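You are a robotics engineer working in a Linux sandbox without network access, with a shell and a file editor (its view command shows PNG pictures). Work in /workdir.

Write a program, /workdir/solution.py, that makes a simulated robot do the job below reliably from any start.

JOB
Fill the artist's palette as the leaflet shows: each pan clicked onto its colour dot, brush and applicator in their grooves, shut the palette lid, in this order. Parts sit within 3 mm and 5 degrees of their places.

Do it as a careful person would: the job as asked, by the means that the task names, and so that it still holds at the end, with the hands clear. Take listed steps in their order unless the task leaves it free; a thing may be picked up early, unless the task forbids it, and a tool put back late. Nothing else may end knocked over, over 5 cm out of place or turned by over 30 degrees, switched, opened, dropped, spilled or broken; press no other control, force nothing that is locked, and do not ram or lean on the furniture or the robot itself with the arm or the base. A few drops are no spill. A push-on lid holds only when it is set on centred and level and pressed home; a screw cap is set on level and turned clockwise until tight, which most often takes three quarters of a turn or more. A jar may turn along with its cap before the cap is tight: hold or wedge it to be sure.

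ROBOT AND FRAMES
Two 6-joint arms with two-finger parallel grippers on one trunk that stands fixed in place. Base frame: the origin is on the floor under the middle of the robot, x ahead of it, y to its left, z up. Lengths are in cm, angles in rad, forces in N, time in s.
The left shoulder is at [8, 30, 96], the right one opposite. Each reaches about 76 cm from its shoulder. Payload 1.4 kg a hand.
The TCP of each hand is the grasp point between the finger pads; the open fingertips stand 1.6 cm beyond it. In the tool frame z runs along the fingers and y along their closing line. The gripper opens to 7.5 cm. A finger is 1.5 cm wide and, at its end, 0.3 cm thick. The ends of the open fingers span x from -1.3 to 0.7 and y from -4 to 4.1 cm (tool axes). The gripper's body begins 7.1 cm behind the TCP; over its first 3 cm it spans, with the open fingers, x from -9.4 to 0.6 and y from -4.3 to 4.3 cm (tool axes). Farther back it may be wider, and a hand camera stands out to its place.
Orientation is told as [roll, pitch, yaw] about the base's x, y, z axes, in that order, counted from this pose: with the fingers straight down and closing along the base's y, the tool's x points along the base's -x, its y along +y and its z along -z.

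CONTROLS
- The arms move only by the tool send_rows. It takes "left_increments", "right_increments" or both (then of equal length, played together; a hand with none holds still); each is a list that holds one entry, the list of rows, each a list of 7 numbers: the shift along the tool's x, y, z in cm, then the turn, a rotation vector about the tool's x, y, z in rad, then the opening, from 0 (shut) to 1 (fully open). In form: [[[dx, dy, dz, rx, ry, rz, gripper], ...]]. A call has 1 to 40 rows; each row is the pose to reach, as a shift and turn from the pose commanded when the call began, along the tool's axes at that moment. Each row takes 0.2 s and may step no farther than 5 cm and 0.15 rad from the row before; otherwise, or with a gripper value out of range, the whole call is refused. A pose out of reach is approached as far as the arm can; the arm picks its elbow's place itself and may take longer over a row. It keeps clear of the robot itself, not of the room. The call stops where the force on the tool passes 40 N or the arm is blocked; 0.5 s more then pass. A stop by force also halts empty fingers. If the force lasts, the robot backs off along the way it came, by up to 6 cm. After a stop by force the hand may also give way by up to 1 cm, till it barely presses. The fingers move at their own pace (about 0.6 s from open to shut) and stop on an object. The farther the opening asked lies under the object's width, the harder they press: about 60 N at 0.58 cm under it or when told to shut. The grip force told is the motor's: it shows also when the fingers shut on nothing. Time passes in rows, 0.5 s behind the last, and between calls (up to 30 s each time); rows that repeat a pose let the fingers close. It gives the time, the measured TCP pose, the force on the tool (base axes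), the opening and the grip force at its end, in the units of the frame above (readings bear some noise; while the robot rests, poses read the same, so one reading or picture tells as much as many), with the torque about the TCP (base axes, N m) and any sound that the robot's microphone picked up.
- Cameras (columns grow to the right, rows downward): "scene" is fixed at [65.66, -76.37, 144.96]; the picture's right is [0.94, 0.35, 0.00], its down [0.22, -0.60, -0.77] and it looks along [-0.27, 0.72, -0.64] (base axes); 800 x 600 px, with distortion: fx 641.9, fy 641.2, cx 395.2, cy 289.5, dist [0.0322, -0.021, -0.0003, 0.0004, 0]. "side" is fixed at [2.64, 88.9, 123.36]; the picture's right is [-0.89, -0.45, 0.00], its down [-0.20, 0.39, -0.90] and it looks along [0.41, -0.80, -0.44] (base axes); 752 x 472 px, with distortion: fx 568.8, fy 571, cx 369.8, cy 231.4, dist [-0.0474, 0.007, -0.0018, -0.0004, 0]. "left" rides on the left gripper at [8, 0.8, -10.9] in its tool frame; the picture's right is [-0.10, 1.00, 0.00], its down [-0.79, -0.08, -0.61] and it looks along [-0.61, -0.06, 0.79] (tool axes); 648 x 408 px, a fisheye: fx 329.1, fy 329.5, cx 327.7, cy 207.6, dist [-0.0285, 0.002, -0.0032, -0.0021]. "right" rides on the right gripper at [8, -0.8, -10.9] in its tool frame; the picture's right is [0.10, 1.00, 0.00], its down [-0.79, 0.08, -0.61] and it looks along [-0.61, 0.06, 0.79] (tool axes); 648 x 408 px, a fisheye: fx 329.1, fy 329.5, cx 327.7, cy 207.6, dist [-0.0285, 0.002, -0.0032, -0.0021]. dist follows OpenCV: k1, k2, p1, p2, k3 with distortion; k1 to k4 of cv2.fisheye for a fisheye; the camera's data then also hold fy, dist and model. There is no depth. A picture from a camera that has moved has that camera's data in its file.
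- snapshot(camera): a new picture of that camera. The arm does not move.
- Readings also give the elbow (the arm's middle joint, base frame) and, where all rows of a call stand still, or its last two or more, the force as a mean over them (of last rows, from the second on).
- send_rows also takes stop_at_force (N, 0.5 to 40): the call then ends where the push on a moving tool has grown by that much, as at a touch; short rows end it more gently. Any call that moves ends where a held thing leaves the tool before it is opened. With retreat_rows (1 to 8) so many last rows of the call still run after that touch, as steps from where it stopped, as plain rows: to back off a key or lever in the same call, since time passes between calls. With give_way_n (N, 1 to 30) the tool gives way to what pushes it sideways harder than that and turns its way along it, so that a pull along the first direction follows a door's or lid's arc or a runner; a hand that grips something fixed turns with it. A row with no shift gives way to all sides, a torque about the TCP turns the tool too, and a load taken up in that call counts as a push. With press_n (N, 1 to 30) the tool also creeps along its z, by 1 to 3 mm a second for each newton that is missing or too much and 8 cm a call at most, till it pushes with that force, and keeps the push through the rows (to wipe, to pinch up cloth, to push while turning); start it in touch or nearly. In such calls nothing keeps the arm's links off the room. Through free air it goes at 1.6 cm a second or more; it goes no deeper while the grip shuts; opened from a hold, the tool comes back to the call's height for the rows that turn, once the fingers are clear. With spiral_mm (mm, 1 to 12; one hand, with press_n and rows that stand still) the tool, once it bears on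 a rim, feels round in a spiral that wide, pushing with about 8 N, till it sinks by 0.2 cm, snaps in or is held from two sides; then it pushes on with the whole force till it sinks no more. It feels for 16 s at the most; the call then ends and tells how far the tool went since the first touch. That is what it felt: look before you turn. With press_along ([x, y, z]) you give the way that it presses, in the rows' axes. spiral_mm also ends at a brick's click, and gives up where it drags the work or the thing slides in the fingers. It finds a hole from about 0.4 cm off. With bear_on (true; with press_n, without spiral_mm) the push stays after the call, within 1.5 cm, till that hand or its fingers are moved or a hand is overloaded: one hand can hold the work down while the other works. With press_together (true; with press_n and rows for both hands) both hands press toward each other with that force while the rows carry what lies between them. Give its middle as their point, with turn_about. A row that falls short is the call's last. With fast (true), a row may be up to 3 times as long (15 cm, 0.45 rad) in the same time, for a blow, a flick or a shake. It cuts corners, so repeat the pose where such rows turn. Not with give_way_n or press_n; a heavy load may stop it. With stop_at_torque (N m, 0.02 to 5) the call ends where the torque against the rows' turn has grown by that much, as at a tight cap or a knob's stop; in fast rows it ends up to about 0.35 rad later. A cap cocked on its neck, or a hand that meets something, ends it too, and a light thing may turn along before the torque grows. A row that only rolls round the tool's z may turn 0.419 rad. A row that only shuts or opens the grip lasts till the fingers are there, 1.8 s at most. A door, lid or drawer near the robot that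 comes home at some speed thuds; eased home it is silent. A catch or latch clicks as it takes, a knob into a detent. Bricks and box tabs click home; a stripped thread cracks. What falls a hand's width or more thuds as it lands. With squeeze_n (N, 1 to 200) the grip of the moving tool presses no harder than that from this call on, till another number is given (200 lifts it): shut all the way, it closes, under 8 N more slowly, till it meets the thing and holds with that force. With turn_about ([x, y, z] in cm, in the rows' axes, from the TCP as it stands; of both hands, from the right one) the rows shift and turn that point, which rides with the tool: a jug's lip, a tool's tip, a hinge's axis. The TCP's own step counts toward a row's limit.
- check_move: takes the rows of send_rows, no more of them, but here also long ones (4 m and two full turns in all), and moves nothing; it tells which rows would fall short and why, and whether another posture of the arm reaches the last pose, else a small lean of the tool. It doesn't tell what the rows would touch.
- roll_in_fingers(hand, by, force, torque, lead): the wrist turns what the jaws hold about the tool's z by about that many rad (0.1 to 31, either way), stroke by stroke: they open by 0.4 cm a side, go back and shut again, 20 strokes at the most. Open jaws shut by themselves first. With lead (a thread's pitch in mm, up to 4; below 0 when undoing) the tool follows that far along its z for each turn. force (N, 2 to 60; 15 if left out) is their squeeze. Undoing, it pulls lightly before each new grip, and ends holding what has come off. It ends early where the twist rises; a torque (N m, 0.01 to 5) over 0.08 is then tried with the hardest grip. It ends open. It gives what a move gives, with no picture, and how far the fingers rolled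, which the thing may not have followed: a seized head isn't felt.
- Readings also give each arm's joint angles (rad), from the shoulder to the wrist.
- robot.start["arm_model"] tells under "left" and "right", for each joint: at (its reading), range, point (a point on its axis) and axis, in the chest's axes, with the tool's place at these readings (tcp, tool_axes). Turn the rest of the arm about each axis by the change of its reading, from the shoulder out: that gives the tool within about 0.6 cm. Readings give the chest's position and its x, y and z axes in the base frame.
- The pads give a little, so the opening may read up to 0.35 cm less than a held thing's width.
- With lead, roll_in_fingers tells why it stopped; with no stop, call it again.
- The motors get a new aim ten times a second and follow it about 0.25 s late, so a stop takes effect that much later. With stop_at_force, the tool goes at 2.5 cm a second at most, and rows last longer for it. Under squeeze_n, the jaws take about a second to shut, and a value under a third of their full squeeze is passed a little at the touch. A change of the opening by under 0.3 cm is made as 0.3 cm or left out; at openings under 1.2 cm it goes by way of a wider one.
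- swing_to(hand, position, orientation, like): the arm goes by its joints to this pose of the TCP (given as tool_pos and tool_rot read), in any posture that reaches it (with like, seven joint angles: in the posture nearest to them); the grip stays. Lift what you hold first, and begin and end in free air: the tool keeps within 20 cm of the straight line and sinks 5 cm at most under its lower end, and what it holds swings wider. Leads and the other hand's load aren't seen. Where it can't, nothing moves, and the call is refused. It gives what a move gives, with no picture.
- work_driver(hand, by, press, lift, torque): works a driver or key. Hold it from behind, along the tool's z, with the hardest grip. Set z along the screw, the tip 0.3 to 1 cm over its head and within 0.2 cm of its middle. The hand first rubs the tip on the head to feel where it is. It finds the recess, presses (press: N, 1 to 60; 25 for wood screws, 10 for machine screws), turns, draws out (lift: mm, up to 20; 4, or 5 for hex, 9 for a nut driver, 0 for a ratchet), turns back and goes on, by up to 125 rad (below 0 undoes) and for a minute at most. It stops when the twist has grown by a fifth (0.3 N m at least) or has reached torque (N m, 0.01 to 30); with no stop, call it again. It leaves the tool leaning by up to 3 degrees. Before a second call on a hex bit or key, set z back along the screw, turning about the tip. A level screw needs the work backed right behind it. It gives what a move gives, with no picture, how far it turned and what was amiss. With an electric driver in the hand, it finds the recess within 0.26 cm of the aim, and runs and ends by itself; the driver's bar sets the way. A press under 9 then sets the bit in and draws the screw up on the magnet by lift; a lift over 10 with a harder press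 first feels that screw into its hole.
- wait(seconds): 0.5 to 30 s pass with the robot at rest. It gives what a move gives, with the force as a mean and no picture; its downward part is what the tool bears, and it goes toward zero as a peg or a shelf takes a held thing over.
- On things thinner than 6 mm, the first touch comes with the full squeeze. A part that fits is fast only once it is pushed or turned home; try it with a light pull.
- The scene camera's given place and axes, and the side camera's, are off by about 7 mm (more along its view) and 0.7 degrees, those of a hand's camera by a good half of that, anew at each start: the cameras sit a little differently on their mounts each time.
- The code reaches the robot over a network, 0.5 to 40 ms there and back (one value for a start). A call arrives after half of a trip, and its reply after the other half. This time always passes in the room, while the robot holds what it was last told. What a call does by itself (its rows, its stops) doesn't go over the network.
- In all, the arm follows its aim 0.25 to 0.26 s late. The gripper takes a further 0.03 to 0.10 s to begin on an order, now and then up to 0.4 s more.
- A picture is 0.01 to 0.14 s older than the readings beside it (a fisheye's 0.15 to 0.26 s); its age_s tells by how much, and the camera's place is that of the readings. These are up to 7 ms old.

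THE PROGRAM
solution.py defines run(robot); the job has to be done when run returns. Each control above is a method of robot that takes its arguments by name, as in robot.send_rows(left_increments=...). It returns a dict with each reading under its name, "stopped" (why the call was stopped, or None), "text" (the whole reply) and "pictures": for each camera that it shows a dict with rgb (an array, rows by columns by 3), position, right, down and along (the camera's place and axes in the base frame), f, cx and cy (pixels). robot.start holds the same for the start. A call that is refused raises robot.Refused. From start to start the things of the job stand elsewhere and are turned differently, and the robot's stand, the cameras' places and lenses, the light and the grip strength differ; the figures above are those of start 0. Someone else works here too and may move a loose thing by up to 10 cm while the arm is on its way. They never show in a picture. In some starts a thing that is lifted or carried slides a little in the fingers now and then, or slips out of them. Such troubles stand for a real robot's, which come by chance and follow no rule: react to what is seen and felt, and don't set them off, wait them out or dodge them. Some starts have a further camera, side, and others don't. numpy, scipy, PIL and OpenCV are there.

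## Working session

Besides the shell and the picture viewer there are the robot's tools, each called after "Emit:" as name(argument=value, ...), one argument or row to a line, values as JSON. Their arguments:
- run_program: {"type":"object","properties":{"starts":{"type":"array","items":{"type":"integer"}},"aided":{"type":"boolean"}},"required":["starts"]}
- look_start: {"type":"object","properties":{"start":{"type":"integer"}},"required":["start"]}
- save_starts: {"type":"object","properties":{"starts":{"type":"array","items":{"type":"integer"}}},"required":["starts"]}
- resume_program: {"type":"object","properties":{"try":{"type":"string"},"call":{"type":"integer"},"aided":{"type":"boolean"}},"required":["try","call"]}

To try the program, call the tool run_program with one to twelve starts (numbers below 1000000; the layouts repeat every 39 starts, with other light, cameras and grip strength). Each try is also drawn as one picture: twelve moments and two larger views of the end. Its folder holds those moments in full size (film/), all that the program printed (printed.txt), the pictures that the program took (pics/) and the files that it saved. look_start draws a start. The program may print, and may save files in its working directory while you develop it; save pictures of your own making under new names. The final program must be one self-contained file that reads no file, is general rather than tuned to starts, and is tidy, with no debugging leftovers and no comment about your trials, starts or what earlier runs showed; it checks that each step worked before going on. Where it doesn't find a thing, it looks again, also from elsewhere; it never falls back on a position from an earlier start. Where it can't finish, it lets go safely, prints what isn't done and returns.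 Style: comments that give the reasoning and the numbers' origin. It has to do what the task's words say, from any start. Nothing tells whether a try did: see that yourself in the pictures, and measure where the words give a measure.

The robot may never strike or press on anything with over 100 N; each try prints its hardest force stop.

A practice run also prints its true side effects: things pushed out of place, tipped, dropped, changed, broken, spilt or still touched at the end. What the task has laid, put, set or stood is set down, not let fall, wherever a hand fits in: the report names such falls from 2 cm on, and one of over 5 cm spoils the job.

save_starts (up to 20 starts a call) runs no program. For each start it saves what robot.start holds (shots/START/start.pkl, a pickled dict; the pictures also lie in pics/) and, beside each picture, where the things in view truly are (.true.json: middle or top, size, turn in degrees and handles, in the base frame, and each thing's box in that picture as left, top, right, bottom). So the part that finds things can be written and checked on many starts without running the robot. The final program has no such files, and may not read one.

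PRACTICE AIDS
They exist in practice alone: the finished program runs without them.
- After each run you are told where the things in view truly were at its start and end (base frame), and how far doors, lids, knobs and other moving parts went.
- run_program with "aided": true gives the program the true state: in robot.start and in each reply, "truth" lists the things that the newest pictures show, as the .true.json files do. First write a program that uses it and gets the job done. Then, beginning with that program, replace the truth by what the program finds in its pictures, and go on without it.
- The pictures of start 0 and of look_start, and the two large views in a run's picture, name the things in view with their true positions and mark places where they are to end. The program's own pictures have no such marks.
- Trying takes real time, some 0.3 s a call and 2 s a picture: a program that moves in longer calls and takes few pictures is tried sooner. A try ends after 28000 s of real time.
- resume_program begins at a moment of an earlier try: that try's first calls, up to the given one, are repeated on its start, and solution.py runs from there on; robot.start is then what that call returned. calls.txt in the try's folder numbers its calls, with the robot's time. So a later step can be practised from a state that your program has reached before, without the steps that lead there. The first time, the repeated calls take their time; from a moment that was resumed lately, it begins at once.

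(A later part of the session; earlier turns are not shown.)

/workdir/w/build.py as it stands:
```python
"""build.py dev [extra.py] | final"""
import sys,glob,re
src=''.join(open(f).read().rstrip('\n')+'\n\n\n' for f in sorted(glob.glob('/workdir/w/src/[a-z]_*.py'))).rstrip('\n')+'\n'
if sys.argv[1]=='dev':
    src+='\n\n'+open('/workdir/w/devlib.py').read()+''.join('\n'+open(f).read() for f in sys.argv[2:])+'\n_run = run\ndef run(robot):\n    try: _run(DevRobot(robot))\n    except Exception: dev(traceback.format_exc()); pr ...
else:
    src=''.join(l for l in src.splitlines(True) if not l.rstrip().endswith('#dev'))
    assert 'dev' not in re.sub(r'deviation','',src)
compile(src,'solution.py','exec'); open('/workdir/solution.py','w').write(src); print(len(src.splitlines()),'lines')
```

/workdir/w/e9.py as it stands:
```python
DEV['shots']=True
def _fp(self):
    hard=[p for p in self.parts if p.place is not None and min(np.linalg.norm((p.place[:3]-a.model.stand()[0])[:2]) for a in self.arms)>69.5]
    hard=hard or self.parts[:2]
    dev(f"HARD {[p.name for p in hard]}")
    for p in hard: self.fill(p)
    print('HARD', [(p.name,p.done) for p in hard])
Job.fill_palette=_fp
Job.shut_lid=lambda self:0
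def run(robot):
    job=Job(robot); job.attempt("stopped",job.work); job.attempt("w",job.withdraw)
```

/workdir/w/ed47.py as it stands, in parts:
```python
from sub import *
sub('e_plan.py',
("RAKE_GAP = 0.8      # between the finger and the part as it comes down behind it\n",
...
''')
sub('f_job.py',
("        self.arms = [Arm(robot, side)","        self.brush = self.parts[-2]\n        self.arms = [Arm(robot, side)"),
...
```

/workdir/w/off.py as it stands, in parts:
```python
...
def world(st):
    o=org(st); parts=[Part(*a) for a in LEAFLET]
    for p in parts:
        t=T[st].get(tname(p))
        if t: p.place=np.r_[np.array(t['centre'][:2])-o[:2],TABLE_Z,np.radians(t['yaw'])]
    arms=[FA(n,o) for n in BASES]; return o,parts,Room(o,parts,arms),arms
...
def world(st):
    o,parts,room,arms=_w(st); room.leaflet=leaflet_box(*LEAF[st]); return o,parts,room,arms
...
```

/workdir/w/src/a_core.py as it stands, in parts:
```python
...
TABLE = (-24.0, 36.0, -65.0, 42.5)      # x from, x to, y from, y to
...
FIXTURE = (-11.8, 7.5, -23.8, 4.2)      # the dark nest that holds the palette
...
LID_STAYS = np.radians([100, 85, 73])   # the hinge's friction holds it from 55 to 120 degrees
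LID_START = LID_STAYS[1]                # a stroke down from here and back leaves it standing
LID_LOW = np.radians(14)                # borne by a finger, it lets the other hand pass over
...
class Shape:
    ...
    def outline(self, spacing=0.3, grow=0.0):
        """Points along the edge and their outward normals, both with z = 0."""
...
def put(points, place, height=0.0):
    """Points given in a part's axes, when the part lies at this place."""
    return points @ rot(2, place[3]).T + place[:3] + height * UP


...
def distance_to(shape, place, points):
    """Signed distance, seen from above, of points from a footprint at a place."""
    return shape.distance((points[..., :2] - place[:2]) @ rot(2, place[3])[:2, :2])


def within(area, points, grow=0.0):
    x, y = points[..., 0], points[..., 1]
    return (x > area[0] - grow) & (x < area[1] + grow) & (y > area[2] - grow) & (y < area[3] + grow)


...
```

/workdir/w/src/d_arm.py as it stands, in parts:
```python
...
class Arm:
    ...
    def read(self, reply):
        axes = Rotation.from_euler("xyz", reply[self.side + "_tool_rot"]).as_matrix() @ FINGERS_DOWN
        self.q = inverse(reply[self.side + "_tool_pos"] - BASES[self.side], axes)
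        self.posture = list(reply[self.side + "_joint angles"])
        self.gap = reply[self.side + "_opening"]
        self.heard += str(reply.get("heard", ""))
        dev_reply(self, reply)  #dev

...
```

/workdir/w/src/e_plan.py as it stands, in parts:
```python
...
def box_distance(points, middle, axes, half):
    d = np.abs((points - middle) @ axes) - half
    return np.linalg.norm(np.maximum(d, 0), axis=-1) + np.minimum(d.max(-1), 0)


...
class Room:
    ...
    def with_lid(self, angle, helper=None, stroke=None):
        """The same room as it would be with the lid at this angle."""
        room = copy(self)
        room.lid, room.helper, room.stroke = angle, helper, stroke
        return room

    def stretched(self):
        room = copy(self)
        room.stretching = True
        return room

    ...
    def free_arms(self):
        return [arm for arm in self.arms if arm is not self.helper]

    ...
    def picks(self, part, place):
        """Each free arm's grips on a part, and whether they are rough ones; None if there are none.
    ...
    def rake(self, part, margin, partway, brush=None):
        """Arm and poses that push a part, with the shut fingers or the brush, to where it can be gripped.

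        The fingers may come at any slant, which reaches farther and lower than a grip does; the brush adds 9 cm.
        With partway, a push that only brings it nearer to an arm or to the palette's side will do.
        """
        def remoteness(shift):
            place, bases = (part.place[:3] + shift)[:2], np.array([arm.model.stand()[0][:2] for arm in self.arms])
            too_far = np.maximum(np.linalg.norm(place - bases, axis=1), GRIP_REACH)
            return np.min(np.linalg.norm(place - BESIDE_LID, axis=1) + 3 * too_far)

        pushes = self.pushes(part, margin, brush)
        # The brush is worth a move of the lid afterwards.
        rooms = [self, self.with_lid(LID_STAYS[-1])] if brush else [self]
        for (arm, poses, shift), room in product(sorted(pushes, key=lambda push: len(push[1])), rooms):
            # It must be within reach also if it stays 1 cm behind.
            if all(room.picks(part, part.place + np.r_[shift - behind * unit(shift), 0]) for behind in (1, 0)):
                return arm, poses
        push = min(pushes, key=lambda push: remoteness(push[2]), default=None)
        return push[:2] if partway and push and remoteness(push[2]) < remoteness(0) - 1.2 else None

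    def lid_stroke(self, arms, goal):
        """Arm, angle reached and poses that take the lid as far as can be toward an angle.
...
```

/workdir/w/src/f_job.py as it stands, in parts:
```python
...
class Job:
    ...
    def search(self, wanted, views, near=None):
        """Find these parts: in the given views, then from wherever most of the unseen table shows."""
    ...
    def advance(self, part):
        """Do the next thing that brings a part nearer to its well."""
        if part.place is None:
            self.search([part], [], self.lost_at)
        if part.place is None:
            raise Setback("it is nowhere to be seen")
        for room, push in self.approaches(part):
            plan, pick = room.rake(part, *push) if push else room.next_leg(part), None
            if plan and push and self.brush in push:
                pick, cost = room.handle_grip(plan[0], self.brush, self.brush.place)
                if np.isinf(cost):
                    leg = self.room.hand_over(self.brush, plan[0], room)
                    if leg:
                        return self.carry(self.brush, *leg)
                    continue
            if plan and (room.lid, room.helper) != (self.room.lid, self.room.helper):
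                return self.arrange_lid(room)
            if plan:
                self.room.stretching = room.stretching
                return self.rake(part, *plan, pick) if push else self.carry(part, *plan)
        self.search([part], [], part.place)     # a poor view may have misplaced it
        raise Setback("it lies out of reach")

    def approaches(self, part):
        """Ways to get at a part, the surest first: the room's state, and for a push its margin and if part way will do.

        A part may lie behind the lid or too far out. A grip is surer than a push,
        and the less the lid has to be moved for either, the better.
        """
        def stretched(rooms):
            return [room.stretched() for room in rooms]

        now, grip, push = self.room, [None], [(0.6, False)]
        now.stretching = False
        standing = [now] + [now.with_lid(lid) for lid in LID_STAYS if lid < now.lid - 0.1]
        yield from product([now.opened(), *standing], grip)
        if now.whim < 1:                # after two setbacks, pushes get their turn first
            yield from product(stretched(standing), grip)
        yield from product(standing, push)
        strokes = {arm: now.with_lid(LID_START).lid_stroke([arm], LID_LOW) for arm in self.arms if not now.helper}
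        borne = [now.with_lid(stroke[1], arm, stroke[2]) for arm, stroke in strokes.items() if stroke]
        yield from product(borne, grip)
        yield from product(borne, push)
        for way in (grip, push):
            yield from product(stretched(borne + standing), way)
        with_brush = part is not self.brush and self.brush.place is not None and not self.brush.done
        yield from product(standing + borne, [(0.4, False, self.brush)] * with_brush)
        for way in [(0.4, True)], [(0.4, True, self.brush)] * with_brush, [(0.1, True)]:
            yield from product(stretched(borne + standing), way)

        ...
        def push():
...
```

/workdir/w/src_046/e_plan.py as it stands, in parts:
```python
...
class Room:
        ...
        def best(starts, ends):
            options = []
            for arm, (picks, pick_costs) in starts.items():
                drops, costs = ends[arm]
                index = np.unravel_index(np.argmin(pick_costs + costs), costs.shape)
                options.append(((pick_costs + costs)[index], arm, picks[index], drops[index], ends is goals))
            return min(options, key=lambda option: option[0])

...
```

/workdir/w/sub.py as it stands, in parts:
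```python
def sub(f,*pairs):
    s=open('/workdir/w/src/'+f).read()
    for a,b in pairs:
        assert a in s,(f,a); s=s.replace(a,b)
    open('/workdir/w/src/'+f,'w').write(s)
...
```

```bash
cd /workdir; grep -v '^~\|^  cal\|^model\|^   resid\|^palette score\|^origin' runs/047_start338/dev.txt | cut -c1-200 | head -120; ls runs/047_start338/pics | grep scene | tr '\n' ' '
```

```text
leaflet [ 0.68 16.1  -8.51]
search: missing [('purple pan', True), ('orange blusher', True), ('brown blusher', True), ('brush', True)] unseen 231
search: missing [('brush', True)] unseen 243
search: missing [] unseen 196
parts off: 
HARD ['purple pan', 'yellow pan']
lid 130 to 82: right [ 17.72 -20.    11.66   1.21   1.41   0.15]
  clasp 86.5 score 0.74
lid 86 to 14: left [ 6.84  1.06 15.36 -1.02  0.9  -2.04]
purple pan: right rakes [ 24.52 -22.9   -0.68   0.45   1.1   -1.17] by [-4.77  1.5 ] lid 14 brush False
search: missing [('purple pan', False)] unseen 67
search: missing [] unseen 32
parts off: 
  brush {'name': 'palette brush', 'centre': [44.3, 50.3, 74.6], 'size': [13.0, 1.2, 1.2], 'yaw': -35.0, 'tilt': 0, 'foot_top_z': [74.0, 75.2]}
  raked, tip off [ 0.36 -0.16  0.14]
  brush {'name': 'palette brush', 'centre': [44.3, 50.3, 74.6], 'size': [13.0, 1.2, 1.2], 'yaw': -35.0, 'tilt': 0, 'foot_top_z': [74.0, 75.2]}
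search: missing [('purple pan', False)] unseen 67
search: missing [] unseen 33
parts off: 
  part off [-0.53  0.01  0.    0.  ]
purple pan: right [ 17. -21.] tilt 48 skew 0.00 to [-18.9   -9.83] t=302
  clasp 81.5 score 0.72
lid 82 to 130: right [  5.51 -20.22  15.78   1.2    1.51   0.24]
  clasp 129.5 score 0.36
purple pan: left [-19. -10.] tilt -3 skew 0.00 to home t=366
brush: left [-10.  36.] tilt -9 skew -0.00 to [-10.16  35.  ] t=429
lid 130 to 82: right [ 17.22 -20.36  11.07   1.18   1.56   0.33]
  clasp 85.5 score 0.75
lid 86 to 14: right [  6.64 -19.84  15.48   1.29   1.15  -0.8 ]
yellow pan: left rakes [11.71 -9.49  1.53 -0.79  0.75 -0.81] by [-1.9  -7.77] lid 14 brush True
search: missing [('yellow pan', False)] unseen 65
search: missing [] unseen 37
parts off: black pan [vs truth [-7.07 -0.13  0.05] tilt 0]
brush: left [-13.  35.] tilt 45 skew 0.00 to [-13.29  35.  ] t=542
  spot: brush not there False
search: missing [('brush', False)] unseen 62
search: missing [('brush', False)] unseen 26
search: missing [('brush', True)] unseen 14
search: missing [('brush', True)] unseen 10
search: missing [] unseen 9
parts off: 
search: missing [('yellow pan', False)] unseen 65
search: missing [] unseen 39
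parts off: 
  part off [ 0.12  0.03  0.   -0.  ]
yellow pan: left rakes [12.28 -8.81  1.42 -0.82  0.72 -0.71] by [-2.3  -6.61] lid 14 brush True
search: missing [('yellow pan', False)] unseen 65
search: missing [] unseen 39
parts off: 
brush: left [-13.  35.] tilt 45 skew 0.00 to [-12.96  34.79] t=604
  spot: brush not there True
  brush {'name': 'palette brush', 'centre': [69.4, 4.5, 75.8], 'size': [13.0, 1.2, 1.2], 'yaw': -19.0, 'tilt': 28, 'foot_top_z': [73.9, 77.7]}
  raked, tip off [ 0.42  0.55 -0.11]
  brush {'name': 'palette brush', 'centre': [67.6, -1.1, 75.8], 'size': [13.0, 1.2, 1.2], 'yaw': -19.0, 'tilt': 28, 'foot_top_z': [73.9, 77.7]}
search: missing [('yellow pan', False)] unseen 67
search: missing [] unseen 41
parts off: 
  part off [ 0.32  0.86 -0.    0.  ]
yellow pan: left rakes [  9.74 -14.73   1.93  -0.7    0.68  -0.74] by [-0.57 -2.94] lid 14 brush True
search: missing [('yellow pan', False)] unseen 67
search: missing [] unseen 38
parts off: 
brush: left [-13.  35.] tilt 45 skew 0.00 to [-12.96  34.79] t=678
  spot: brush not there False
search: missing [('brush', False)] unseen 62
search: missing [('brush', False)] unseen 27
search: missing [] unseen 15
parts off: 
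search: missing [('yellow pan', False)] unseen 67
search: missing [] unseen 36
parts off: 
  part off [-0.03 -0.02  0.   -0.  ]
yellow pan: left rakes [  9.8  -14.37   1.83  -0.72   0.68  -0.71] by [-0.69 -2.92] lid 14 brush True
search: missing [('yellow pan', False)] unseen 67
search: missing [] unseen 39
parts off: 
brush: left [-13.  35.] tilt 45 skew -0.00 to [-13.18  34.92] t=719
  spot: brush not there True
  brush {'name': 'palette brush', 'centre': [67.1, -0.7, 76.2], 'size': [13.0, 1.2, 1.2], 'yaw': -13.0, 'tilt': 28, 'foot_top_z': [73.9, 78.4]}
  raked, tip off [ 0.5   0.39 -0.07]
  brush {'name': 'palette brush', 'centre': [67.1, -2.9, 76.0], 'size': [13.0, 1.2, 1.2], 'yaw': -13.0, 'tilt': 27, 'foot_top_z': [73.9, 78.2]}
search: missing [('yellow pan', False)] unseen 67
search: missing [] unseen 40
parts off: 
  part off [ 0.23  0.48 -0.    0.  ]
yellow pan: left rakes [  9.56 -15.78   1.82  -0.82   0.74  -0.86] by [-0.7  -2.92] lid 14 brush True
search: missing [('yellow pan', False)] unseen 67
search: missing [] unseen 36
parts off: 
brush: left [-13.  35.] tilt 45 skew 0.00 to [-13.18  34.92] t=801
  spot: brush not there False
search: missing [('brush', False)] unseen 62
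search: missing [('brush', False)] unseen 27
search: missing [] unseen 15
parts off: 
search: missing [('yellow pan', False)] unseen 67
search: missing [] unseen 36
parts off: 
  part off [-0.04 -0.04  0.   -0.  ]
yellow pan: left rakes [  9.61 -15.57   1.85  -0.81   0.71  -0.8 ] by [-0.78 -2.9 ] lid 14 brush True
search: missing [('yellow pan', False)] unseen 67
search: missing [] unseen 38
parts off: 
brush: left [-13.  35.] tilt 45 skew 0.00 to [-13.05  34.91] t=846
  spot: brush not there True
  brush {'name': 'palette brush', 'centre': [67.0, -2.0, 76.2], 'size': [13.0, 1.2, 1.2], 'yaw': -15.0, 'tilt': 31, 'foot_top_z': [74.0, 78.5]}
  raked, tip off [0.46 0.16 0.3 ]
  brush {'name': 'palette brush', 'centre': [66.7, -4.4, 76.5], 'size': [13.0, 1.2, 1.2], 'yaw': -15.0, 'tilt': 31, 'foot_top_z': [74.4, 78.6]}
search: missing [('yellow pan', False)] unseen 73
search: missing [] unseen 42
parts off: 
  part off [ 0.29  0.88 -0.    0.  ]
yellow pan: left rakes [ 15.35 -12.89   1.38  -0.58   0.77   0.81] by [-2.71 -1.29] lid 14 brush True
search: missing [('yellow pan', False)] unseen 68
search: missing [] unseen 41
parts off: 
brush: left [-13.  35.] tilt 45 skew 0.00 to [-13.05  34.91] t=922
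  spot: brush not there False
search: missing [('brush', False)] unseen 62
search: missing [] unseen 26
000_scene.json 000_scene.png 087_scene.json 087_scene.png 089_scene.json 089_scene.png 097_scene.json 097_scene.png 104_scene.json 104_scene.png 108_scene.json 108_scene.png 117_scene.json 117_scene.png 127_scene.json 127_scene.png 130_scene.json 130_scene.png 159_scene.json 159_scene.png 168_scene.json 168_scene.png 172_scene.json 172_scene.png 217_scene.json 217_scene.png 221_scene.json 221_scene.png 226_scene.json 226_scene.png 241_scene.json 241_scene.png 266_scene.json 266_scene.png 270_scene.json 270_scene.png 295_scene.json 295_scene.png 313_scene.json 313_scene.png 316_scene.json 316_scene.png 342_scene.json 342_scene.png 360_scene.json 360_scene.png 363_scene.json 363_scene.png 404_scene.json 404_scene.png 407_scene.json 407_scene.png 433_scene.json 433_scene.png 455_scene.json 455_scene.png 458_scene.json 458_scene.png 483_scene.json 483_scene.png 503_scene.json 503_scene.png 506_scene.json 506_scene.png 531_scene.json 531_scene.png 553_scene.json 553_scene.png 556_scene.json 556_scene.png 580_scene.json 580_scene.png 597_scene.json 597_scene.png 600_scene.json 600_scene.png 639_scene.json 639_scene.png 642_scene.json 642_scene.png 680_scene.json 680_scene.png 683_scene.json 683_scene.png 719_scene.json 719_scene.png 722_scene.json 722_scene.png 763_scene.json 763_scene.png 766_scene.json 766_scene.png 784_scene.json 784_scene.png 789_scene.json 789_scene.png 793_scene.json 793_scene.png 
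```

```bash
cd /workdir; grep -v '^~\|^  cal\|^model\|^   resid\|^palette score\|^origin\|^search\|^parts off: $' runs/047_start338/dev.txt | sed "s/'name': 'palette brush', //; s/'size': \[13.0, 1.2, 1.2\], //" | cut -c1-150 | tail -n +56 | grep -v 'spot: brush\|^brush: left \[-13' | head -70; cat w/mont.py; ls runs/047_start338/pics | grep -v json | sed -n 160,176p | tr '\n' ' '
```

```text
  part off [-0.03 -0.05  0.    0.  ]
yellow pan: left rakes [  9.56 -16.45   2.11  -0.98   0.79  -1.04] by [-0.88 -2.87] lid 14 brush True
  brush {'centre': [67.0, -3.0, 76.4], 'yaw': -16.0, 'tilt': 41, 'foot_top_z': [73.9, 78.8]}
  raked, tip off [ 0.19  0.23 -0.12]
  brush {'centre': [66.4, -5.4, 76.2], 'yaw': -17.0, 'tilt': 41, 'foot_top_z': [73.9, 78.6]}
  part off [-0.02  0.41 -0.    0.  ]
yellow pan: left rakes [ 10.74 -16.15   2.15  -0.63   0.72   0.91] by [2.84 0.96] lid 14 brush True
  part off [ 0.   -0.04 -0.   -0.  ]
yellow pan: left rakes [ 10.28 -16.63   2.28  -0.53   0.73   0.96] by [2.77 1.15] lid 14 brush True
  brush {'centre': [65.4, -5.2, 76.4], 'yaw': -67.0, 'tilt': 37, 'foot_top_z': [73.9, 78.9]}
  raked, tip off [ 0.01 -0.23 -0.01]
  brush {'centre': [68.0, -4.4, 76.3], 'yaw': -67.0, 'tilt': 37, 'foot_top_z': [73.9, 78.8]}
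  part off [ 0.45 -0.01  0.   -0.  ]
yellow pan: left rakes [ 18.56 -13.65   1.84  -0.59   0.88   1.14] by [-2.9  -0.79] lid 14 brush True
  part off [ 0.04  0.04 -0.   -0.  ]
yellow pan: left rakes [ 10.88 -17.28   2.    -1.01   0.93  -1.26] by [-0.73 -2.91] lid 14 brush True
  brush {'centre': [68.0, -3.8, 76.3], 'yaw': -15.0, 'tilt': 54, 'foot_top_z': [73.9, 78.8]}
  raked, tip off [0.48 0.45 0.1 ]
  brush {'centre': [68.0, -5.9, 76.3], 'yaw': -14.0, 'tilt': 53, 'foot_top_z': [73.9, 78.6]}
  part off [-0.06  0.75 -0.    0.  ]
yellow pan: left rakes [ 10.55 -17.97   1.57  -1.03   0.91  -1.15] by [-0.91 -2.86] lid 14 brush True
  part off [-0.02 -0.06  0.    0.  ]
yellow pan: left rakes [ 16.01 -14.81   1.69  -0.42   0.83   1.03] by [-2.66 -1.39] lid 14 brush True
brush: left [-12.  34.] tilt 45 skew 0.00 to [-12.44  34.21] t=1340
  brush {'centre': [71.4, -3.4, 76.2], 'yaw': -62.0, 'tilt': 41, 'foot_top_z': [74.1, 78.4]}
  raked, tip off [ 0.43  0.2  -0.07]
  brush {'centre': [69.3, -4.3, 76.0], 'yaw': -62.0, 'tilt': 42, 'foot_top_z': [73.9, 78.0]}
  part off [ 0.14  0.29  0.   -0.  ]
yellow pan: left rakes [ 12.36 -16.05   2.45  -0.74   0.78   1.12] by [2.98 0.32] lid 14 brush True
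brush: left [-12.  34.] tilt 45 skew 0.00 to [-12.44  34.21] t=1401
  part off [-0.08  0.    0.    0.  ]
yellow pan: left rakes [ 14.44 -15.19   2.07  -0.92   1.02   1.39] by [ 2.96 -0.46] lid 14 brush True
  brush {'centre': [67.6, -4.5, 76.4], 'yaw': -98.0, 'tilt': 61, 'foot_top_z': [73.9, 78.9]}
  raked, tip off [-0.11 -0.41  0.13]
  brush {'centre': [70.3, -5.5, 76.3], 'yaw': -99.0, 'tilt': 61, 'foot_top_z': [73.9, 78.7]}
  part off [-0.03  0.02  0.    0.  ]
yellow pan: left rakes [ 20.58 -15.91   2.38  -0.75   1.06   1.5 ] by [-3.    0.02] lid 14 brush True
  part off [-0.28  0.06 -0.   -0.  ]
yellow pan: left rakes [ 15.85 -15.42   1.13  -0.45   0.84   0.93] by [-2.61 -1.48] lid 14 brush True
brush: left [-12.  34.] tilt 45 skew -0.00 to [-12.41  34.2 ] t=1550
  brush {'centre': [71.3, -4.2, 75.7], 'yaw': -60.0, 'tilt': 37, 'foot_top_z': [73.9, 77.5]}
  raked, tip off [ 0.59  0.25 -0.13]
  brush {'centre': [69.5, -5.2, 75.6], 'yaw': -60.0, 'tilt': 37, 'foot_top_z': [73.9, 77.4]}
  part off [0.08 0.14 0.   0.  ]
yellow pan: left rakes [ 13.08 -16.97   2.36  -0.76   0.84   1.19] by [2.99 0.18] lid 14 brush True
brush: left [-12.  34.] tilt 45 skew 0.00 to [-12.41  34.2 ] t=1623
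  part off [-0.05 -0.04 -0.    0.  ]
yellow pan: left rakes [ 10.74 -18.17   1.18  -0.68   0.77   0.78] by [2.8  1.09] lid 14 brush True
brush: left [-12.  34.] tilt 45 skew -0.00 to [-12.35  34.28] t=1660
  brush {'centre': [65.9, -7.2, 75.8], 'yaw': -68.0, 'tilt': 31, 'foot_top_z': [73.9, 77.6]}
  raked, tip off [ 0.08 -0.4   0.07]
  brush {'centre': [68.6, -6.6, 75.7], 'yaw': -69.0, 'tilt': 31, 'foot_top_z': [73.9, 77.5]}
  part off [0.12 0.07 0.   0.  ]
yellow pan: left rakes [ 11.37 -19.02   2.19  -1.11   1.09  -1.49] by [-0.83 -2.88] lid 14 brush True
brush: left [-12.  34.] tilt 45 skew 0.00 to [-12.35  34.28] t=1722
  part off [ 0.08 -0.06  0.    0.  ]
yellow pan: left rakes [ 16.36 -15.74   0.73  -0.43   0.89   0.93] by [-2.58 -1.52] lid 14 brush True
brush: left [-12.  34.] tilt 45 skew -0.00 to [-12.11  34.39] t=1758
  brush {'centre': [72.0, -4.3, 75.6], 'yaw': -59.0, 'tilt': 39, 'foot_top_z': [73.9, 77.2]}
  raked, tip off [ 0.5   0.44 -0.03]
  brush {'centre': [70.0, -5.2, 75.4], 'yaw': -58.0, 'tilt': 40, 'foot_top_z': [73.9, 77.0]}
  part off [ 0.42  0.09 -0.   -0.  ]
yellow pan: left rakes [ 17.11 -16.54   2.    -0.54   0.89   1.19] by [-2.88 -0.85] lid 14 brush True
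brush: left [-12.  34.] tilt 45 skew 0.00 to [-12.11  34.39] t=1822
  part off [ 0.1  -0.02  0.   -0.  ]
yellow pan: left rakes [ 16.36 -16.35   0.92  -0.6    0.86   0.92] by [-2.8  -1.08] lid 14 brush True
brush: left [-12.  34.] tilt 45 skew -0.00 to [-12.12  34.34] t=1862
  brush {'centre': [71.5, -5.4, 75.6], 'yaw': -68.0, 'tilt': 38, 'foot_top_z': [73.9, 77.2]}
  raked, tip off [0.75 0.32 0.01]
  brush {'centre': [69.6, -5.8, 75.5], 'yaw': -68.0, 'tilt': 39, 'foot_top_z': [73.9, 77.1]}
import cv2, numpy as np, sys
def mont(files,cols,scale=1.0,out='w/m.png',labels=None):
    ims=[]
    for i,f in enumerate(files):
        im=cv2.imread(f) if isinstance(f,str) else f
        if im is None: im=np.zeros((100,100,3),np.uint8)
        if scale!=1: im=cv2.resize(im,None,fx=scale,fy=scale,interpolation=cv2.INTER_AREA if scale<1 else cv2.INTER_CUBIC)
        im=im.copy()
        if labels: cv2.putText(im,str(labels[i]),(3,16),0,0.55,(0,255,255),1,cv2.LINE_AA)
        ims.append(im)
    h=max(i.shape[0] for i in ims); w=max(i.shape[1] for i in ims)
    rows=(len(ims)+cols-1)//cols
    M=np.zeros((rows*h,cols*w,3),np.uint8)
    for k,im in enumerate(ims):
        r,c=divmod(k,cols); M[r*h:r*h+im.shape[0],c*w:c*w+im.shape[1]]=im
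    cv2.imwrite(out,M)
def plot(series,xl,yl,title='',w=420,h=300):
    im=np.full((h,w,3),255,np.uint8); f=lambda x,y:(int((x-xl[0])/(xl[1]-xl[0])*w),int(h-(y-yl[0])/(yl[1]-yl[0])*h))
    cv2.line(im,f(xl[0],0),f(xl[1],0),(180,180,180)); cv2.line(im,f(0,yl[0]),f(0,yl[1]),(180,180,180))
    C=[(0,0,220),(0,160,0),(220,0,0),(0,160,220),(200,0,200),(160,160,0),(0,0,0)]
    for k,(x,y) in enumerate(series):
        for a,b in zip(x,y):
            if np.isfinite(a+b): cv2.circle(im,f(a,np.clip(b,*yl)),2,C[k%7],-1)
    cv2.putText(im,f'{title} x{xl} y{yl}',(3,14),0,.45,(0,0,0),1,cv2.LINE_AA); cv2.rectangle(im,(0,0),(w-1,h-1),(0,0,0)); return im
540_left.png 543_left.png 546_left.png 553_scene.png 554_left.png 556_scene.png 557_left.png 567_left.png 570_left.png 573_left.png 576_left.png 579_left.png 580_scene.png 581_side.png 584_left.png 586_left.png 589_left.png 
```

```bash
cd /workdir/w; cat > ed48.py <<'E'
from sub import *
sub('f_job.py',
("""        standing = [now] + [now.with_lid(lid) for lid in LID_STAYS if lid < now.lid - 0.1]
""","""        standing = [now] + [now.with_lid(lid) for lid in LID_STAYS if lid < (LID_START if now.helper else now.lid) - 0.1]
"""),
("lid_stroke([arm], LID_LOW) for arm in self.arms if not now.helper}","lid_stroke([arm], LID_LOW) for arm in now.free_arms()}"),
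("""        self.search([part], [], part.place)     # a poor view may have misplaced it
""","""        self.search([part], [], part.place)     # a poor view may have misplaced it
        if self.brush.place is None:
            self.search([self.brush], [], self.lost_at)
"""))
sub('e_plan.py',
("""        pushes = self.pushes(part, margin, brush)
        # The brush is worth a move of the lid afterwards.
        rooms = [self, self.with_lid(LID_STAYS[-1])] if brush else [self]
        for (arm, poses, shift), room in product(sorted(pushes, key=lambda push: len(push[1])), rooms):
""","""        # A part soon rolls off a finger, so the shortest push is best. With the brush it is the most
        # useful one, even if the lid has to be moved afterwards.
        pushes = self.pushes(part, margin, brush)
        pushes.sort(key=lambda push: remoteness(push[2]) if brush else len(push[1]))
        for (arm, poses, shift), room in product(pushes, [self] + [self.with_lid(LID_STAYS[-1])] * bool(brush)):
"""))
E
python ed48.py; cat > p22.py <<'E'
from p21 import *
# random co-worker moves of far parts, kept within 76 cm of a shoulder
rng=np.random.default_rng(int(sys.argv[1])); cases=[]
while len(cases)<int(sys.argv[2]):
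    st=int(rng.integers(39)); o,parts,room,arms=world(st); i=int(rng.integers(17)); p=parts[i]
    if p.place is None: continue
    a=rng.uniform(0,6.28); xy=p.place[:2]+rng.uniform(6,10)*np.array([np.cos(a),np.sin(a)])
    pl=np.r_[xy,p.place[2:]]; pts=put(p.kind.body.outline(0.8)[0],pl)
    d=min(np.linalg.norm(pl[:3]+o-[8,y,96]) for y in(30,-30))
    if d>76 or not within(TABLE,pts).all() or within(FIXTURE,pts,0.5).any() or box_distance(pts,*room.leaflet).min()<0.5: continue
    if any(q is not p and q.place is not None and j>i and distance_to(q.kind.body,q.place,pts).min()<0.5 for j,q in enumerate(parts)): continue
    for q in parts[:i]: q.place=q.home
    rng.n=0 if 0 else None
E
cat > p22.py <<'E'
from p21 import *
# random co-worker moves, kept within 76 cm of a shoulder; only those that no plain grip gets
rng=np.random.default_rng(int(sys.argv[1])); cases=[]; n=0
while len(cases)<int(sys.argv[2]):
    st=int(rng.integers(39)); o,parts,room,arms=world(st); i=int(rng.integers(17)); p=parts[i]
    if p.place is None: continue
    a=rng.uniform(0,6.28); xy=p.place[:2]+rng.uniform(6,10)*np.array([np.cos(a),np.sin(a)])
    pl=np.r_[xy,p.place[2:]]; pts=put(p.kind.body.outline(0.8)[0],pl)
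    d=min(np.linalg.norm(pl[:3]+o-[8,y,96]) for y in(30,-30))
    if d>76 or not within(TABLE,pts).all() or within(FIXTURE,pts,0.5).any() or box_distance(pts,*room.leaflet).min()<0.5: continue
    if any(q is not p and q.place is not None and j>i and distance_to(q.kind.body,q.place,pts).min()<0.5 for j,q in enumerate(parts)): continue
    for q in parts[:i]: q.place=q.home
    n+=1; p.place=pl
    if any(r.picks(p,pl) for r in (room,room.with_lid(LID_STAYS[-1]).stretched())): continue
    cases.append((st,round(float(rng.normal(0,0.8)),1),(i,[round(float(v),1) for v in xy]),True,3))
print(len(cases),'hard of',n,flush=True)
for c,t in zip(cases,Pool(2).imap(job,cases)): print(c[2],t,flush=True)
E
python p21.py "[(26,0.,None,False,2),(26,-1.,None,False,2),(26,1.,None,False,2),(29,-1.2,None,False,2)]"; timeout 400 python p22.py 1 12
```

```text
26 b0.0 102s bei:r3 pin:r39 LID14l [purple pan [ 21. -23.] r rake [-3.  1.] ] pur:r51 LID85 LID130 bru:l-6 bru:l42 LID14l [yellow pan [ 19. -14.] r BRUSH [-1. -8.] [28. 43. 53.]] yel:r51 LID85 LID130 tea:r36 bro:r27 bru:r-3 app:l18
26 b-1.0 107s bei:r6 pin:r42 bru:l-6 LID100 [purple pan [ 21. -23.] r BRUSH [-8. -0.] [ 46.  63. -88.]] LID73 pur:r48 LID130 bru:l30 LID14l [yellow pan [ 19. -14.] r BRUSH [-3. -7.] [22. 48. 70.]] yel:r51 LID85 LID130 tea:r39 pin:l-3 bro:r30 bru:l30 app:l21
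26 b1.0 91s bei:r0 pin:r36 LID14l [purple pan [ 21. -23.] r rake [-3.  1.] ] pur:r51 LID85 LID130 bru:l-6 bru:l39 LID14l [yellow pan [ 19. -14.] r BRUSH [-3. -7.] [22. 53. 74.]] yel:r45 LID85 LID130 tea:r33 bro:r27 bru:r-3 app:l18
29 b-1.2 53s bei:r0 pur:r0 yel:r0 bru:l-9 [pink blusher [ 21. -26.] r BRUSH [-8.  1.] [ 36.  56. -80.]] LID85 pin:r42 LID130 ora:r51 app:l18
12 hard of 230
(13, [23.6, -24.3]) 29 b-0.4 50s bru:l-6 [orange blusher [ 24. -24.] r BRUSH [-8.  2.] [ 31.  59. -72.]] LID73 ora:r48 LID130
(4, [9.5, -19.5]) 24 b-0.1 48s LID14l pin:r21 LID85 LID130
(7, [17.1, -9.1]) 6 b0.5 66s LID14r [black pan [17. -9.] l rake [-0.  5.] ] [black pan [17. -4.] l rake [-3. -0.] ] bla:l39 LID85 LID130
Still running in the background as job /tmp/bash_jobs.1000/dba958081e2d (pid 16305).
```

```bash
cd /tmp/bash_jobs.1000/dba958081e2d; cat rc 2>/dev/null; tail -n +5 stdout; cat stderr | tail -5; ps aux | grep p2[12].py | head
```

```text
124
12 hard of 230
(13, [23.6, -24.3]) 29 b-0.4 50s bru:l-6 [orange blusher [ 24. -24.] r BRUSH [-8.  2.] [ 31.  59. -72.]] LID73 ora:r48 LID130
(4, [9.5, -19.5]) 24 b-0.1 48s LID14l pin:r21 LID85 LID130
(7, [17.1, -9.1]) 6 b0.5 66s LID14r [black pan [17. -9.] l rake [-0.  5.] ] [black pan [17. -4.] l rake [-3. -0.] ] bla:l39 LID85 LID130
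```

```bash
cd /workdir/w; python - <<'E'
s=open('p22.py').read()
s=s.replace("for c,t in zip(cases,Pool(2).imap(job,cases)): print(c[2],t,flush=True)","print(cases,flush=True)\ndef job2(c): return c[2],job(c)\nfor c,t in Pool(2).imap_unordered(job2,cases): print(c,t,flush=True)").replace("True,3))","True,2))")
open('p22.py','w').write(s)
E
export OMP_NUM_THREADS=1 OPENBLAS_NUM_THREADS=1; timeout 570 python p22.py 1 12
```

```text
12 hard of 230
[(29, -0.4, (13, [23.6, -24.3]), True, 2), (24, -0.1, (4, [9.5, -19.5]), True, 2), (6, 0.5, (7, [17.1, -9.1]), True, 2), (29, -0.6, (16, [2.1, 41.1]), True, 2), (25, 0.1, (6, [-22.3, -20.6]), True, 2), (7, -0.9, (8, [20.5, -26.5]), True, 2), (28, -0.3, (8, [22.5, -21.7]), True, 2), (11, 0.0, (12, [19.3, -22.3]), True, 2), (19, 1.5, (14, [24.4, -50.2]), True, 2), (6, 0.3, (3, [13.1, -21.6]), True, 2), (27, -1.9, (6, [19.1, -9.7]), True, 2), (24, 0.7, (6, [31.3, -27.3]), True, 2)]
(4, [9.5, -19.5]) 24 b-0.1 34s LID14l pin:r21 LID85 LID130
(13, [23.6, -24.3]) 29 b-0.4 42s bru:l-6 [orange blusher [ 24. -24.] r BRUSH [-8.  2.] [ 31.  59. -72.]] LID73 ora:r48 LID130
(7, [17.1, -9.1]) 6 b0.5 61s LID14r [black pan [17. -9.] l rake [-0.  5.] ] [black pan [17. -4.] l rake [-3. -0.] ] bla:l39 LID85 LID130
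(16, [2.1, 41.1]) 29 b-0.6 233s x x FAIL applicator [ 2. 41.] 56.2
(8, [20.5, -26.5]) 7 b-0.9 15s LID73 LID14l [yellow pan [ 20. -26.] r rake [-3.  2.] ] yel:r51 LID85 LID130
(8, [22.5, -21.7]) 28 b-0.3 23s [yellow pan [ 22. -22.] r BRUSH [-8. -0.] [ 44.  62. -87.]] LID85 yel:r51 LID130
(12, [19.3, -22.3]) 11 b0.0 72s bru:l42 LID14l [pink blusher [ 19. -22.] r BRUSH [-7. -0.] [ 48.  62. -74.]] pin:r48 LID85 LID130
(14, [24.4, -50.2]) 19 b1.5 45s bru:l30 [brown blusher [ 24. -50.] r BRUSH [-5.  6.] [ 11.  46. -44.]] bro:r45
(3, [13.1, -21.6]) 6 b0.3 17s LID73 [brown pan [ 13. -22.] r rake [ 0. -2.] ] bro:r42 LID130
(6, [19.1, -9.7]) 27 b-1.9 24s LID14r [purple pan [ 19. -10.] l rake [-5.  0.] ] pur:l33 LID85 LID130
(6, [31.3, -27.3]) 24 b0.7 27s LID85 LID14l [purple pan [ 31. -27.] r rake [-3.  1.] ] LID85 LID130 pur:r51
```

```bash
cd /workdir; python w/build.py dev w/e9.py
```

```text
2344 lines
```

Emit:
run_program(
  starts=[338,377,416,380],
  aided=true,
)

```text
start 338: the program ran to its end; ended at 935 s after 334 calls; force stops 0; side effects: none; picture: runs/048_start338/film.png
truly, at the start (base frame, cm): palette brush middle [44.3, 50.3, 74.6], turned -35.0 degrees; shadow applicator middle [59.7, 22.4, 74.5], turned 165.0 degrees; cream eye shadow pan middle [32.6, 13.8, 74.5], turned 127.0 degrees; beige eye shadow pan middle [50.5, -14.8, 74.5], turned -124.0 degrees; orange eye shadow pan middle [39.9, 29.3, 74.5], turned 63.0 degrees; brown eye shadow pan middle [49.2, -24.7, 74.5], turned -49.0 degrees; pink eye shadow pan middle [70.0, -35.5, 74.5], turned -75.0 degrees; red eye shadow pan middle [37.5, 36.3, 74.5], turned -97.0 degrees; purple eye shadow pan middle [74.2, -7.9, 74.5], turned 8.0 degrees; black eye shadow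 pan middle [49.1, 26.6, 74.5], turned 127.0 degrees; yellow eye shadow pan middle [72.5, 0.4, 74.5], turned -139.0 degrees; green eye shadow pan middle [53.5, 34.9, 74.5], turned 155.0 degrees; teal eye shadow pan middle [67.7, -18.1, 74.5], turned 102.0 degrees; blue eye shadow pan middle [53.5, 42.8, 74.5], turned 88.0 degrees; pink blusher pan middle [36.3, -5.8, 74.5], turned 122.0 degrees; orange blusher pan middle [57.8, -29.5, 74.5], turned -116.0 degrees
truly, at the end (base frame, cm): palette brush middle [44.7, 49.9, 74.6], turned 0.0 degrees; shadow applicator middle [59.7, 22.4, 74.5], turned 165.0 degrees; cream eye shadow pan middle [32.6, 13.8, 74.5], turned 127.0 degrees; beige eye shadow pan middle [50.5, -14.8, 74.5], turned -124.0 degrees; orange eye shadow pan middle [39.9, 29.3, 74.5], turned 63.0 degrees; brown eye shadow pan middle [49.2, -24.7, 74.5], turned -49.0 degrees; pink eye shadow pan middle [70.0, -35.5, 74.5], turned -75.0 degrees; red eye shadow pan middle [37.5, 36.3, 74.5], turned -97.0 degrees; purple eye shadow pan middle [53.4, 6.3, 75.5], turned 71.0 degrees; black eye shadow pan middle [49.1, 26.6, 74.5], turned 127.0 degrees; yellow eye shadow pan middle [49.2, 14.7, 75.5], turned -119.0 degrees; green eye shadow pan middle [53.5, 34.9, 74.5], turned 155.0 degrees; teal eye shadow pan middle [67.7, -18.1, 74.5], turned 102.0 degrees; blue eye shadow pan middle [53.5, 42.8, 74.5], turned 88.0 degrees; pink blusher pan middle [36.3, -5.8, 74.5], turned 122.0 degrees; orange blusher pan middle [57.8, -29.5, 74.5], turned -116.0 degrees
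HARD [('purple pan', True), ('yellow pan', True)]

start 377: the program ran to its end; ended at 932 s after 344 calls; force stops 0; side effects: none; picture: runs/048_start377/film.png
truly, at the start (base frame, cm): palette brush middle [44.3, 50.3, 74.6], turned -35.0 degrees; shadow applicator middle [59.7, 22.4, 74.5], turned 165.0 degrees; cream eye shadow pan middle [32.6, 13.8, 74.5], turned 127.0 degrees; beige eye shadow pan middle [50.5, -14.8, 74.5], turned -124.0 degrees; orange eye shadow pan middle [39.9, 29.3, 74.5], turned 63.0 degrees; brown eye shadow pan middle [49.2, -24.7, 74.5], turned -49.0 degrees; pink eye shadow pan middle [70.0, -35.5, 74.5], turned -75.0 degrees; red eye shadow pan middle [37.5, 36.3, 74.5], turned -97.0 degrees; purple eye shadow pan middle [74.2, -7.9, 74.5], turned 8.0 degrees; black eye shadow pan middle [49.1, 26.6, 74.5], turned 127.0 degrees; yellow eye shadow pan middle [72.5, 0.4, 74.5], turned -139.0 degrees; green eye shadow pan middle [53.5, 34.9, 74.5], turned 155.0 degrees; teal eye shadow pan middle [67.7, -18.1, 74.5], turned 102.0 degrees; blue eye shadow pan middle [53.5, 42.8, 74.5], turned 88.0 degrees; pink blusher pan middle [36.3, -5.8, 74.5], turned 122.0 degrees; orange blusher pan middle [57.8, -29.5, 74.5], turned -116.0 degrees
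truly, at the end (base frame, cm): palette brush middle [44.5, 49.8, 74.6], turned 0.0 degrees; shadow applicator middle [59.7, 22.4, 74.5], turned 165.0 degrees; cream eye shadow pan middle [32.6, 13.8, 74.5], turned 127.0 degrees; beige eye shadow pan middle [50.5, -14.8, 74.5], turned -124.0 degrees; orange eye shadow pan middle [34.0, 25.7, 74.5], turned 81.0 degrees; brown eye shadow pan middle [49.2, -24.7, 74.5], turned -49.0 degrees; pink eye shadow pan middle [70.0, -35.5, 74.5], turned -75.0 degrees; red eye shadow pan middle [37.5, 36.3, 74.5], turned -97.0 degrees; purple eye shadow pan middle [53.4, 6.4, 75.5], turned -68.0 degrees; black eye shadow pan middle [49.1, 26.6, 74.5], turned 127.0 degrees; yellow eye shadow pan middle [49.2, 14.8, 75.5], turned 176.0 degrees; green eye shadow pan middle [53.5, 34.9, 74.5], turned 155.0 degrees; teal eye shadow pan middle [67.7, -18.1, 74.5], turned 102.0 degrees; blue eye shadow pan middle [53.5, 42.8, 74.5], turned 88.0 degrees; pink blusher pan middle [36.3, -5.8, 74.5], turned 122.0 degrees; orange blusher pan middle [57.8, -29.5, 74.5], turned -116.0 degrees
HARD [('purple pan', True), ('yellow pan', True)]

start 416: the program ran to its end; ended at 855 s after 310 calls; force stops 0; side effects: none; picture: runs/048_start416/film.png
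truly, at the start (base frame, cm): palette brush middle [44.3, 50.3, 74.6], turned -35.0 degrees; shadow applicator middle [59.7, 22.4, 74.5], turned 165.0 degrees; cream eye shadow pan middle [32.6, 13.8, 74.5], turned 127.0 degrees; beige eye shadow pan middle [50.5, -14.8, 74.5], turned -124.0 degrees; orange eye shadow pan middle [39.9, 29.3, 74.5], turned 63.0 degrees; brown eye shadow pan middle [49.2, -24.7, 74.5], turned -49.0 degrees; pink eye shadow pan middle [70.0, -35.5, 74.5], turned -75.0 degrees; red eye shadow pan middle [37.5, 36.3, 74.5], turned -97.0 degrees; purple eye shadow pan middle [74.2, -7.9, 74.5], turned 8.0 degrees; black eye shadow pan middle [49.1, 26.6, 74.5], turned 127.0 degrees; yellow eye shadow pan middle [72.5, 0.4, 74.5], turned -139.0 degrees; green eye shadow pan middle [53.5, 34.9, 74.5], turned 155.0 degrees; teal eye shadow pan middle [67.7, -18.1, 74.5], turned 102.0 degrees; blue eye shadow pan middle [53.5, 42.8, 74.5], turned 88.0 degrees; pink blusher pan middle [36.3, -5.8, 74.5], turned 122.0 degrees; orange blusher pan middle [57.8, -29.5, 74.5], turned -116.0 degrees
truly, at the end (base frame, cm): palette brush middle [44.6, 49.7, 74.6], turned 0.0 degrees; shadow applicator middle [59.7, 22.4, 74.5], turned 165.0 degrees; cream eye shadow pan middle [32.6, 13.8, 74.5], turned 127.0 degrees; beige eye shadow pan middle [50.5, -14.8, 74.5], turned -124.0 degrees; orange eye shadow pan middle [39.9, 29.3, 74.5], turned 63.0 degrees; brown eye shadow pan middle [49.2, -24.7, 74.5], turned -49.0 degrees; pink eye shadow pan middle [70.0, -35.5, 74.5], turned -75.0 degrees; red eye shadow pan middle [37.5, 36.3, 74.5], turned -97.0 degrees; purple eye shadow pan middle [53.4, 6.4, 75.5], turned -50.0 degrees; black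 eye shadow pan middle [49.1, 26.6, 74.5], turned 127.0 degrees; yellow eye shadow pan middle [49.2, 14.8, 75.5], turned -136.0 degrees; green eye shadow pan middle [53.5, 34.9, 74.5], turned 155.0 degrees; teal eye shadow pan middle [67.7, -18.1, 74.5], turned 102.0 degrees; blue eye shadow pan middle [53.5, 42.8, 74.5], turned 88.0 degrees; pink blusher pan middle [36.3, -5.8, 74.5], turned 122.0 degrees; orange blusher pan middle [57.8, -29.5, 74.5], turned -116.0 degrees
HARD [('purple pan', True), ('yellow pan', True)]

start 380: the program ran to its end; ended at 536 s after 164 calls; force stops 0; side effects: none; picture: runs/048_start380/film.png
truly, at the start (base frame, cm): palette brush middle [56.9, 34.4, 74.6], turned -69.0 degrees; shadow applicator middle [55.0, 48.8, 74.5], turned 174.0 degrees; cream eye shadow pan middle [49.9, 21.0, 74.5], turned -145.0 degrees; beige eye shadow pan middle [38.9, -29.7, 74.5], turned 24.0 degrees; orange eye shadow pan middle [63.7, 26.3, 74.5], turned -154.0 degrees; brown eye shadow pan middle [54.0, -23.7, 74.5], turned 74.0 degrees; pink eye shadow pan middle [33.4, 5.5, 74.5], turned 159.0 degrees; red eye shadow pan middle [38.0, 22.1, 74.5], turned -92.0 degrees; purple eye shadow pan middle [47.9, -19.6, 74.5], turned 104.0 degrees; black eye shadow pan middle [46.5, 34.8, 74.5], turned -149.0 degrees; yellow eye shadow pan middle [42.0, -17.5, 74.5], turned -93.0 degrees; green eye shadow pan middle [34.8, 33.4, 74.5], turned 104.0 degrees; teal eye shadow pan middle [40.3, -23.6, 74.5], turned 6.0 degrees; blue eye shadow pan middle [45.2, 29.1, 74.5], turned -51.0 degrees; pink blusher pan middle [74.3, -11.2, 74.5], turned -160.0 degrees; orange blusher pan middle [73.5, -18.1, 74.5], turned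 40.0 degrees
truly, at the end (base frame, cm): palette brush middle [56.9, 34.4, 74.6], turned -69.0 degrees; shadow applicator middle [55.0, 48.8, 74.5], turned 174.0 degrees; cream eye shadow pan middle [49.9, 21.0, 74.5], turned -145.0 degrees; beige eye shadow pan middle [38.9, -29.7, 74.5], turned 24.0 degrees; orange eye shadow pan middle [63.7, 26.3, 74.5], turned -154.0 degrees; brown eye shadow pan middle [54.0, -23.7, 74.5], turned 74.0 degrees; pink eye shadow pan middle [33.4, 5.5, 74.5], turned 159.0 degrees; red eye shadow pan middle [38.0, 22.1, 74.5], turned -92.0 degrees; purple eye shadow pan middle [47.9, -19.6, 74.5], turned 104.0 degrees; black eye shadow pan middle [46.5, 34.8, 74.5], turned -149.0 degrees; yellow eye shadow pan middle [42.0, -17.5, 74.5], turned -93.0 degrees; green eye shadow pan middle [34.8, 33.4, 74.5], turned 104.0 degrees; teal eye shadow pan middle [40.3, -23.6, 74.5], turned 6.0 degrees; blue eye shadow pan middle [45.2, 29.1, 74.5], turned -51.0 degrees; pink blusher pan middle [74.3, -11.2, 74.5], turned -160.0 degrees; orange blusher pan middle [53.3, -3.7, 75.5], turned -90.0 degrees
pink blusher: it lies out of reach
pink blusher: it lies out of reach
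pink blusher: it lies out of reach
pink blusher: it lies out of reach
pink blusher: it lies out of reach
pink blusher: it lies out of reach
HARD [('pink blusher', False), ('orange blusher', True)]
```

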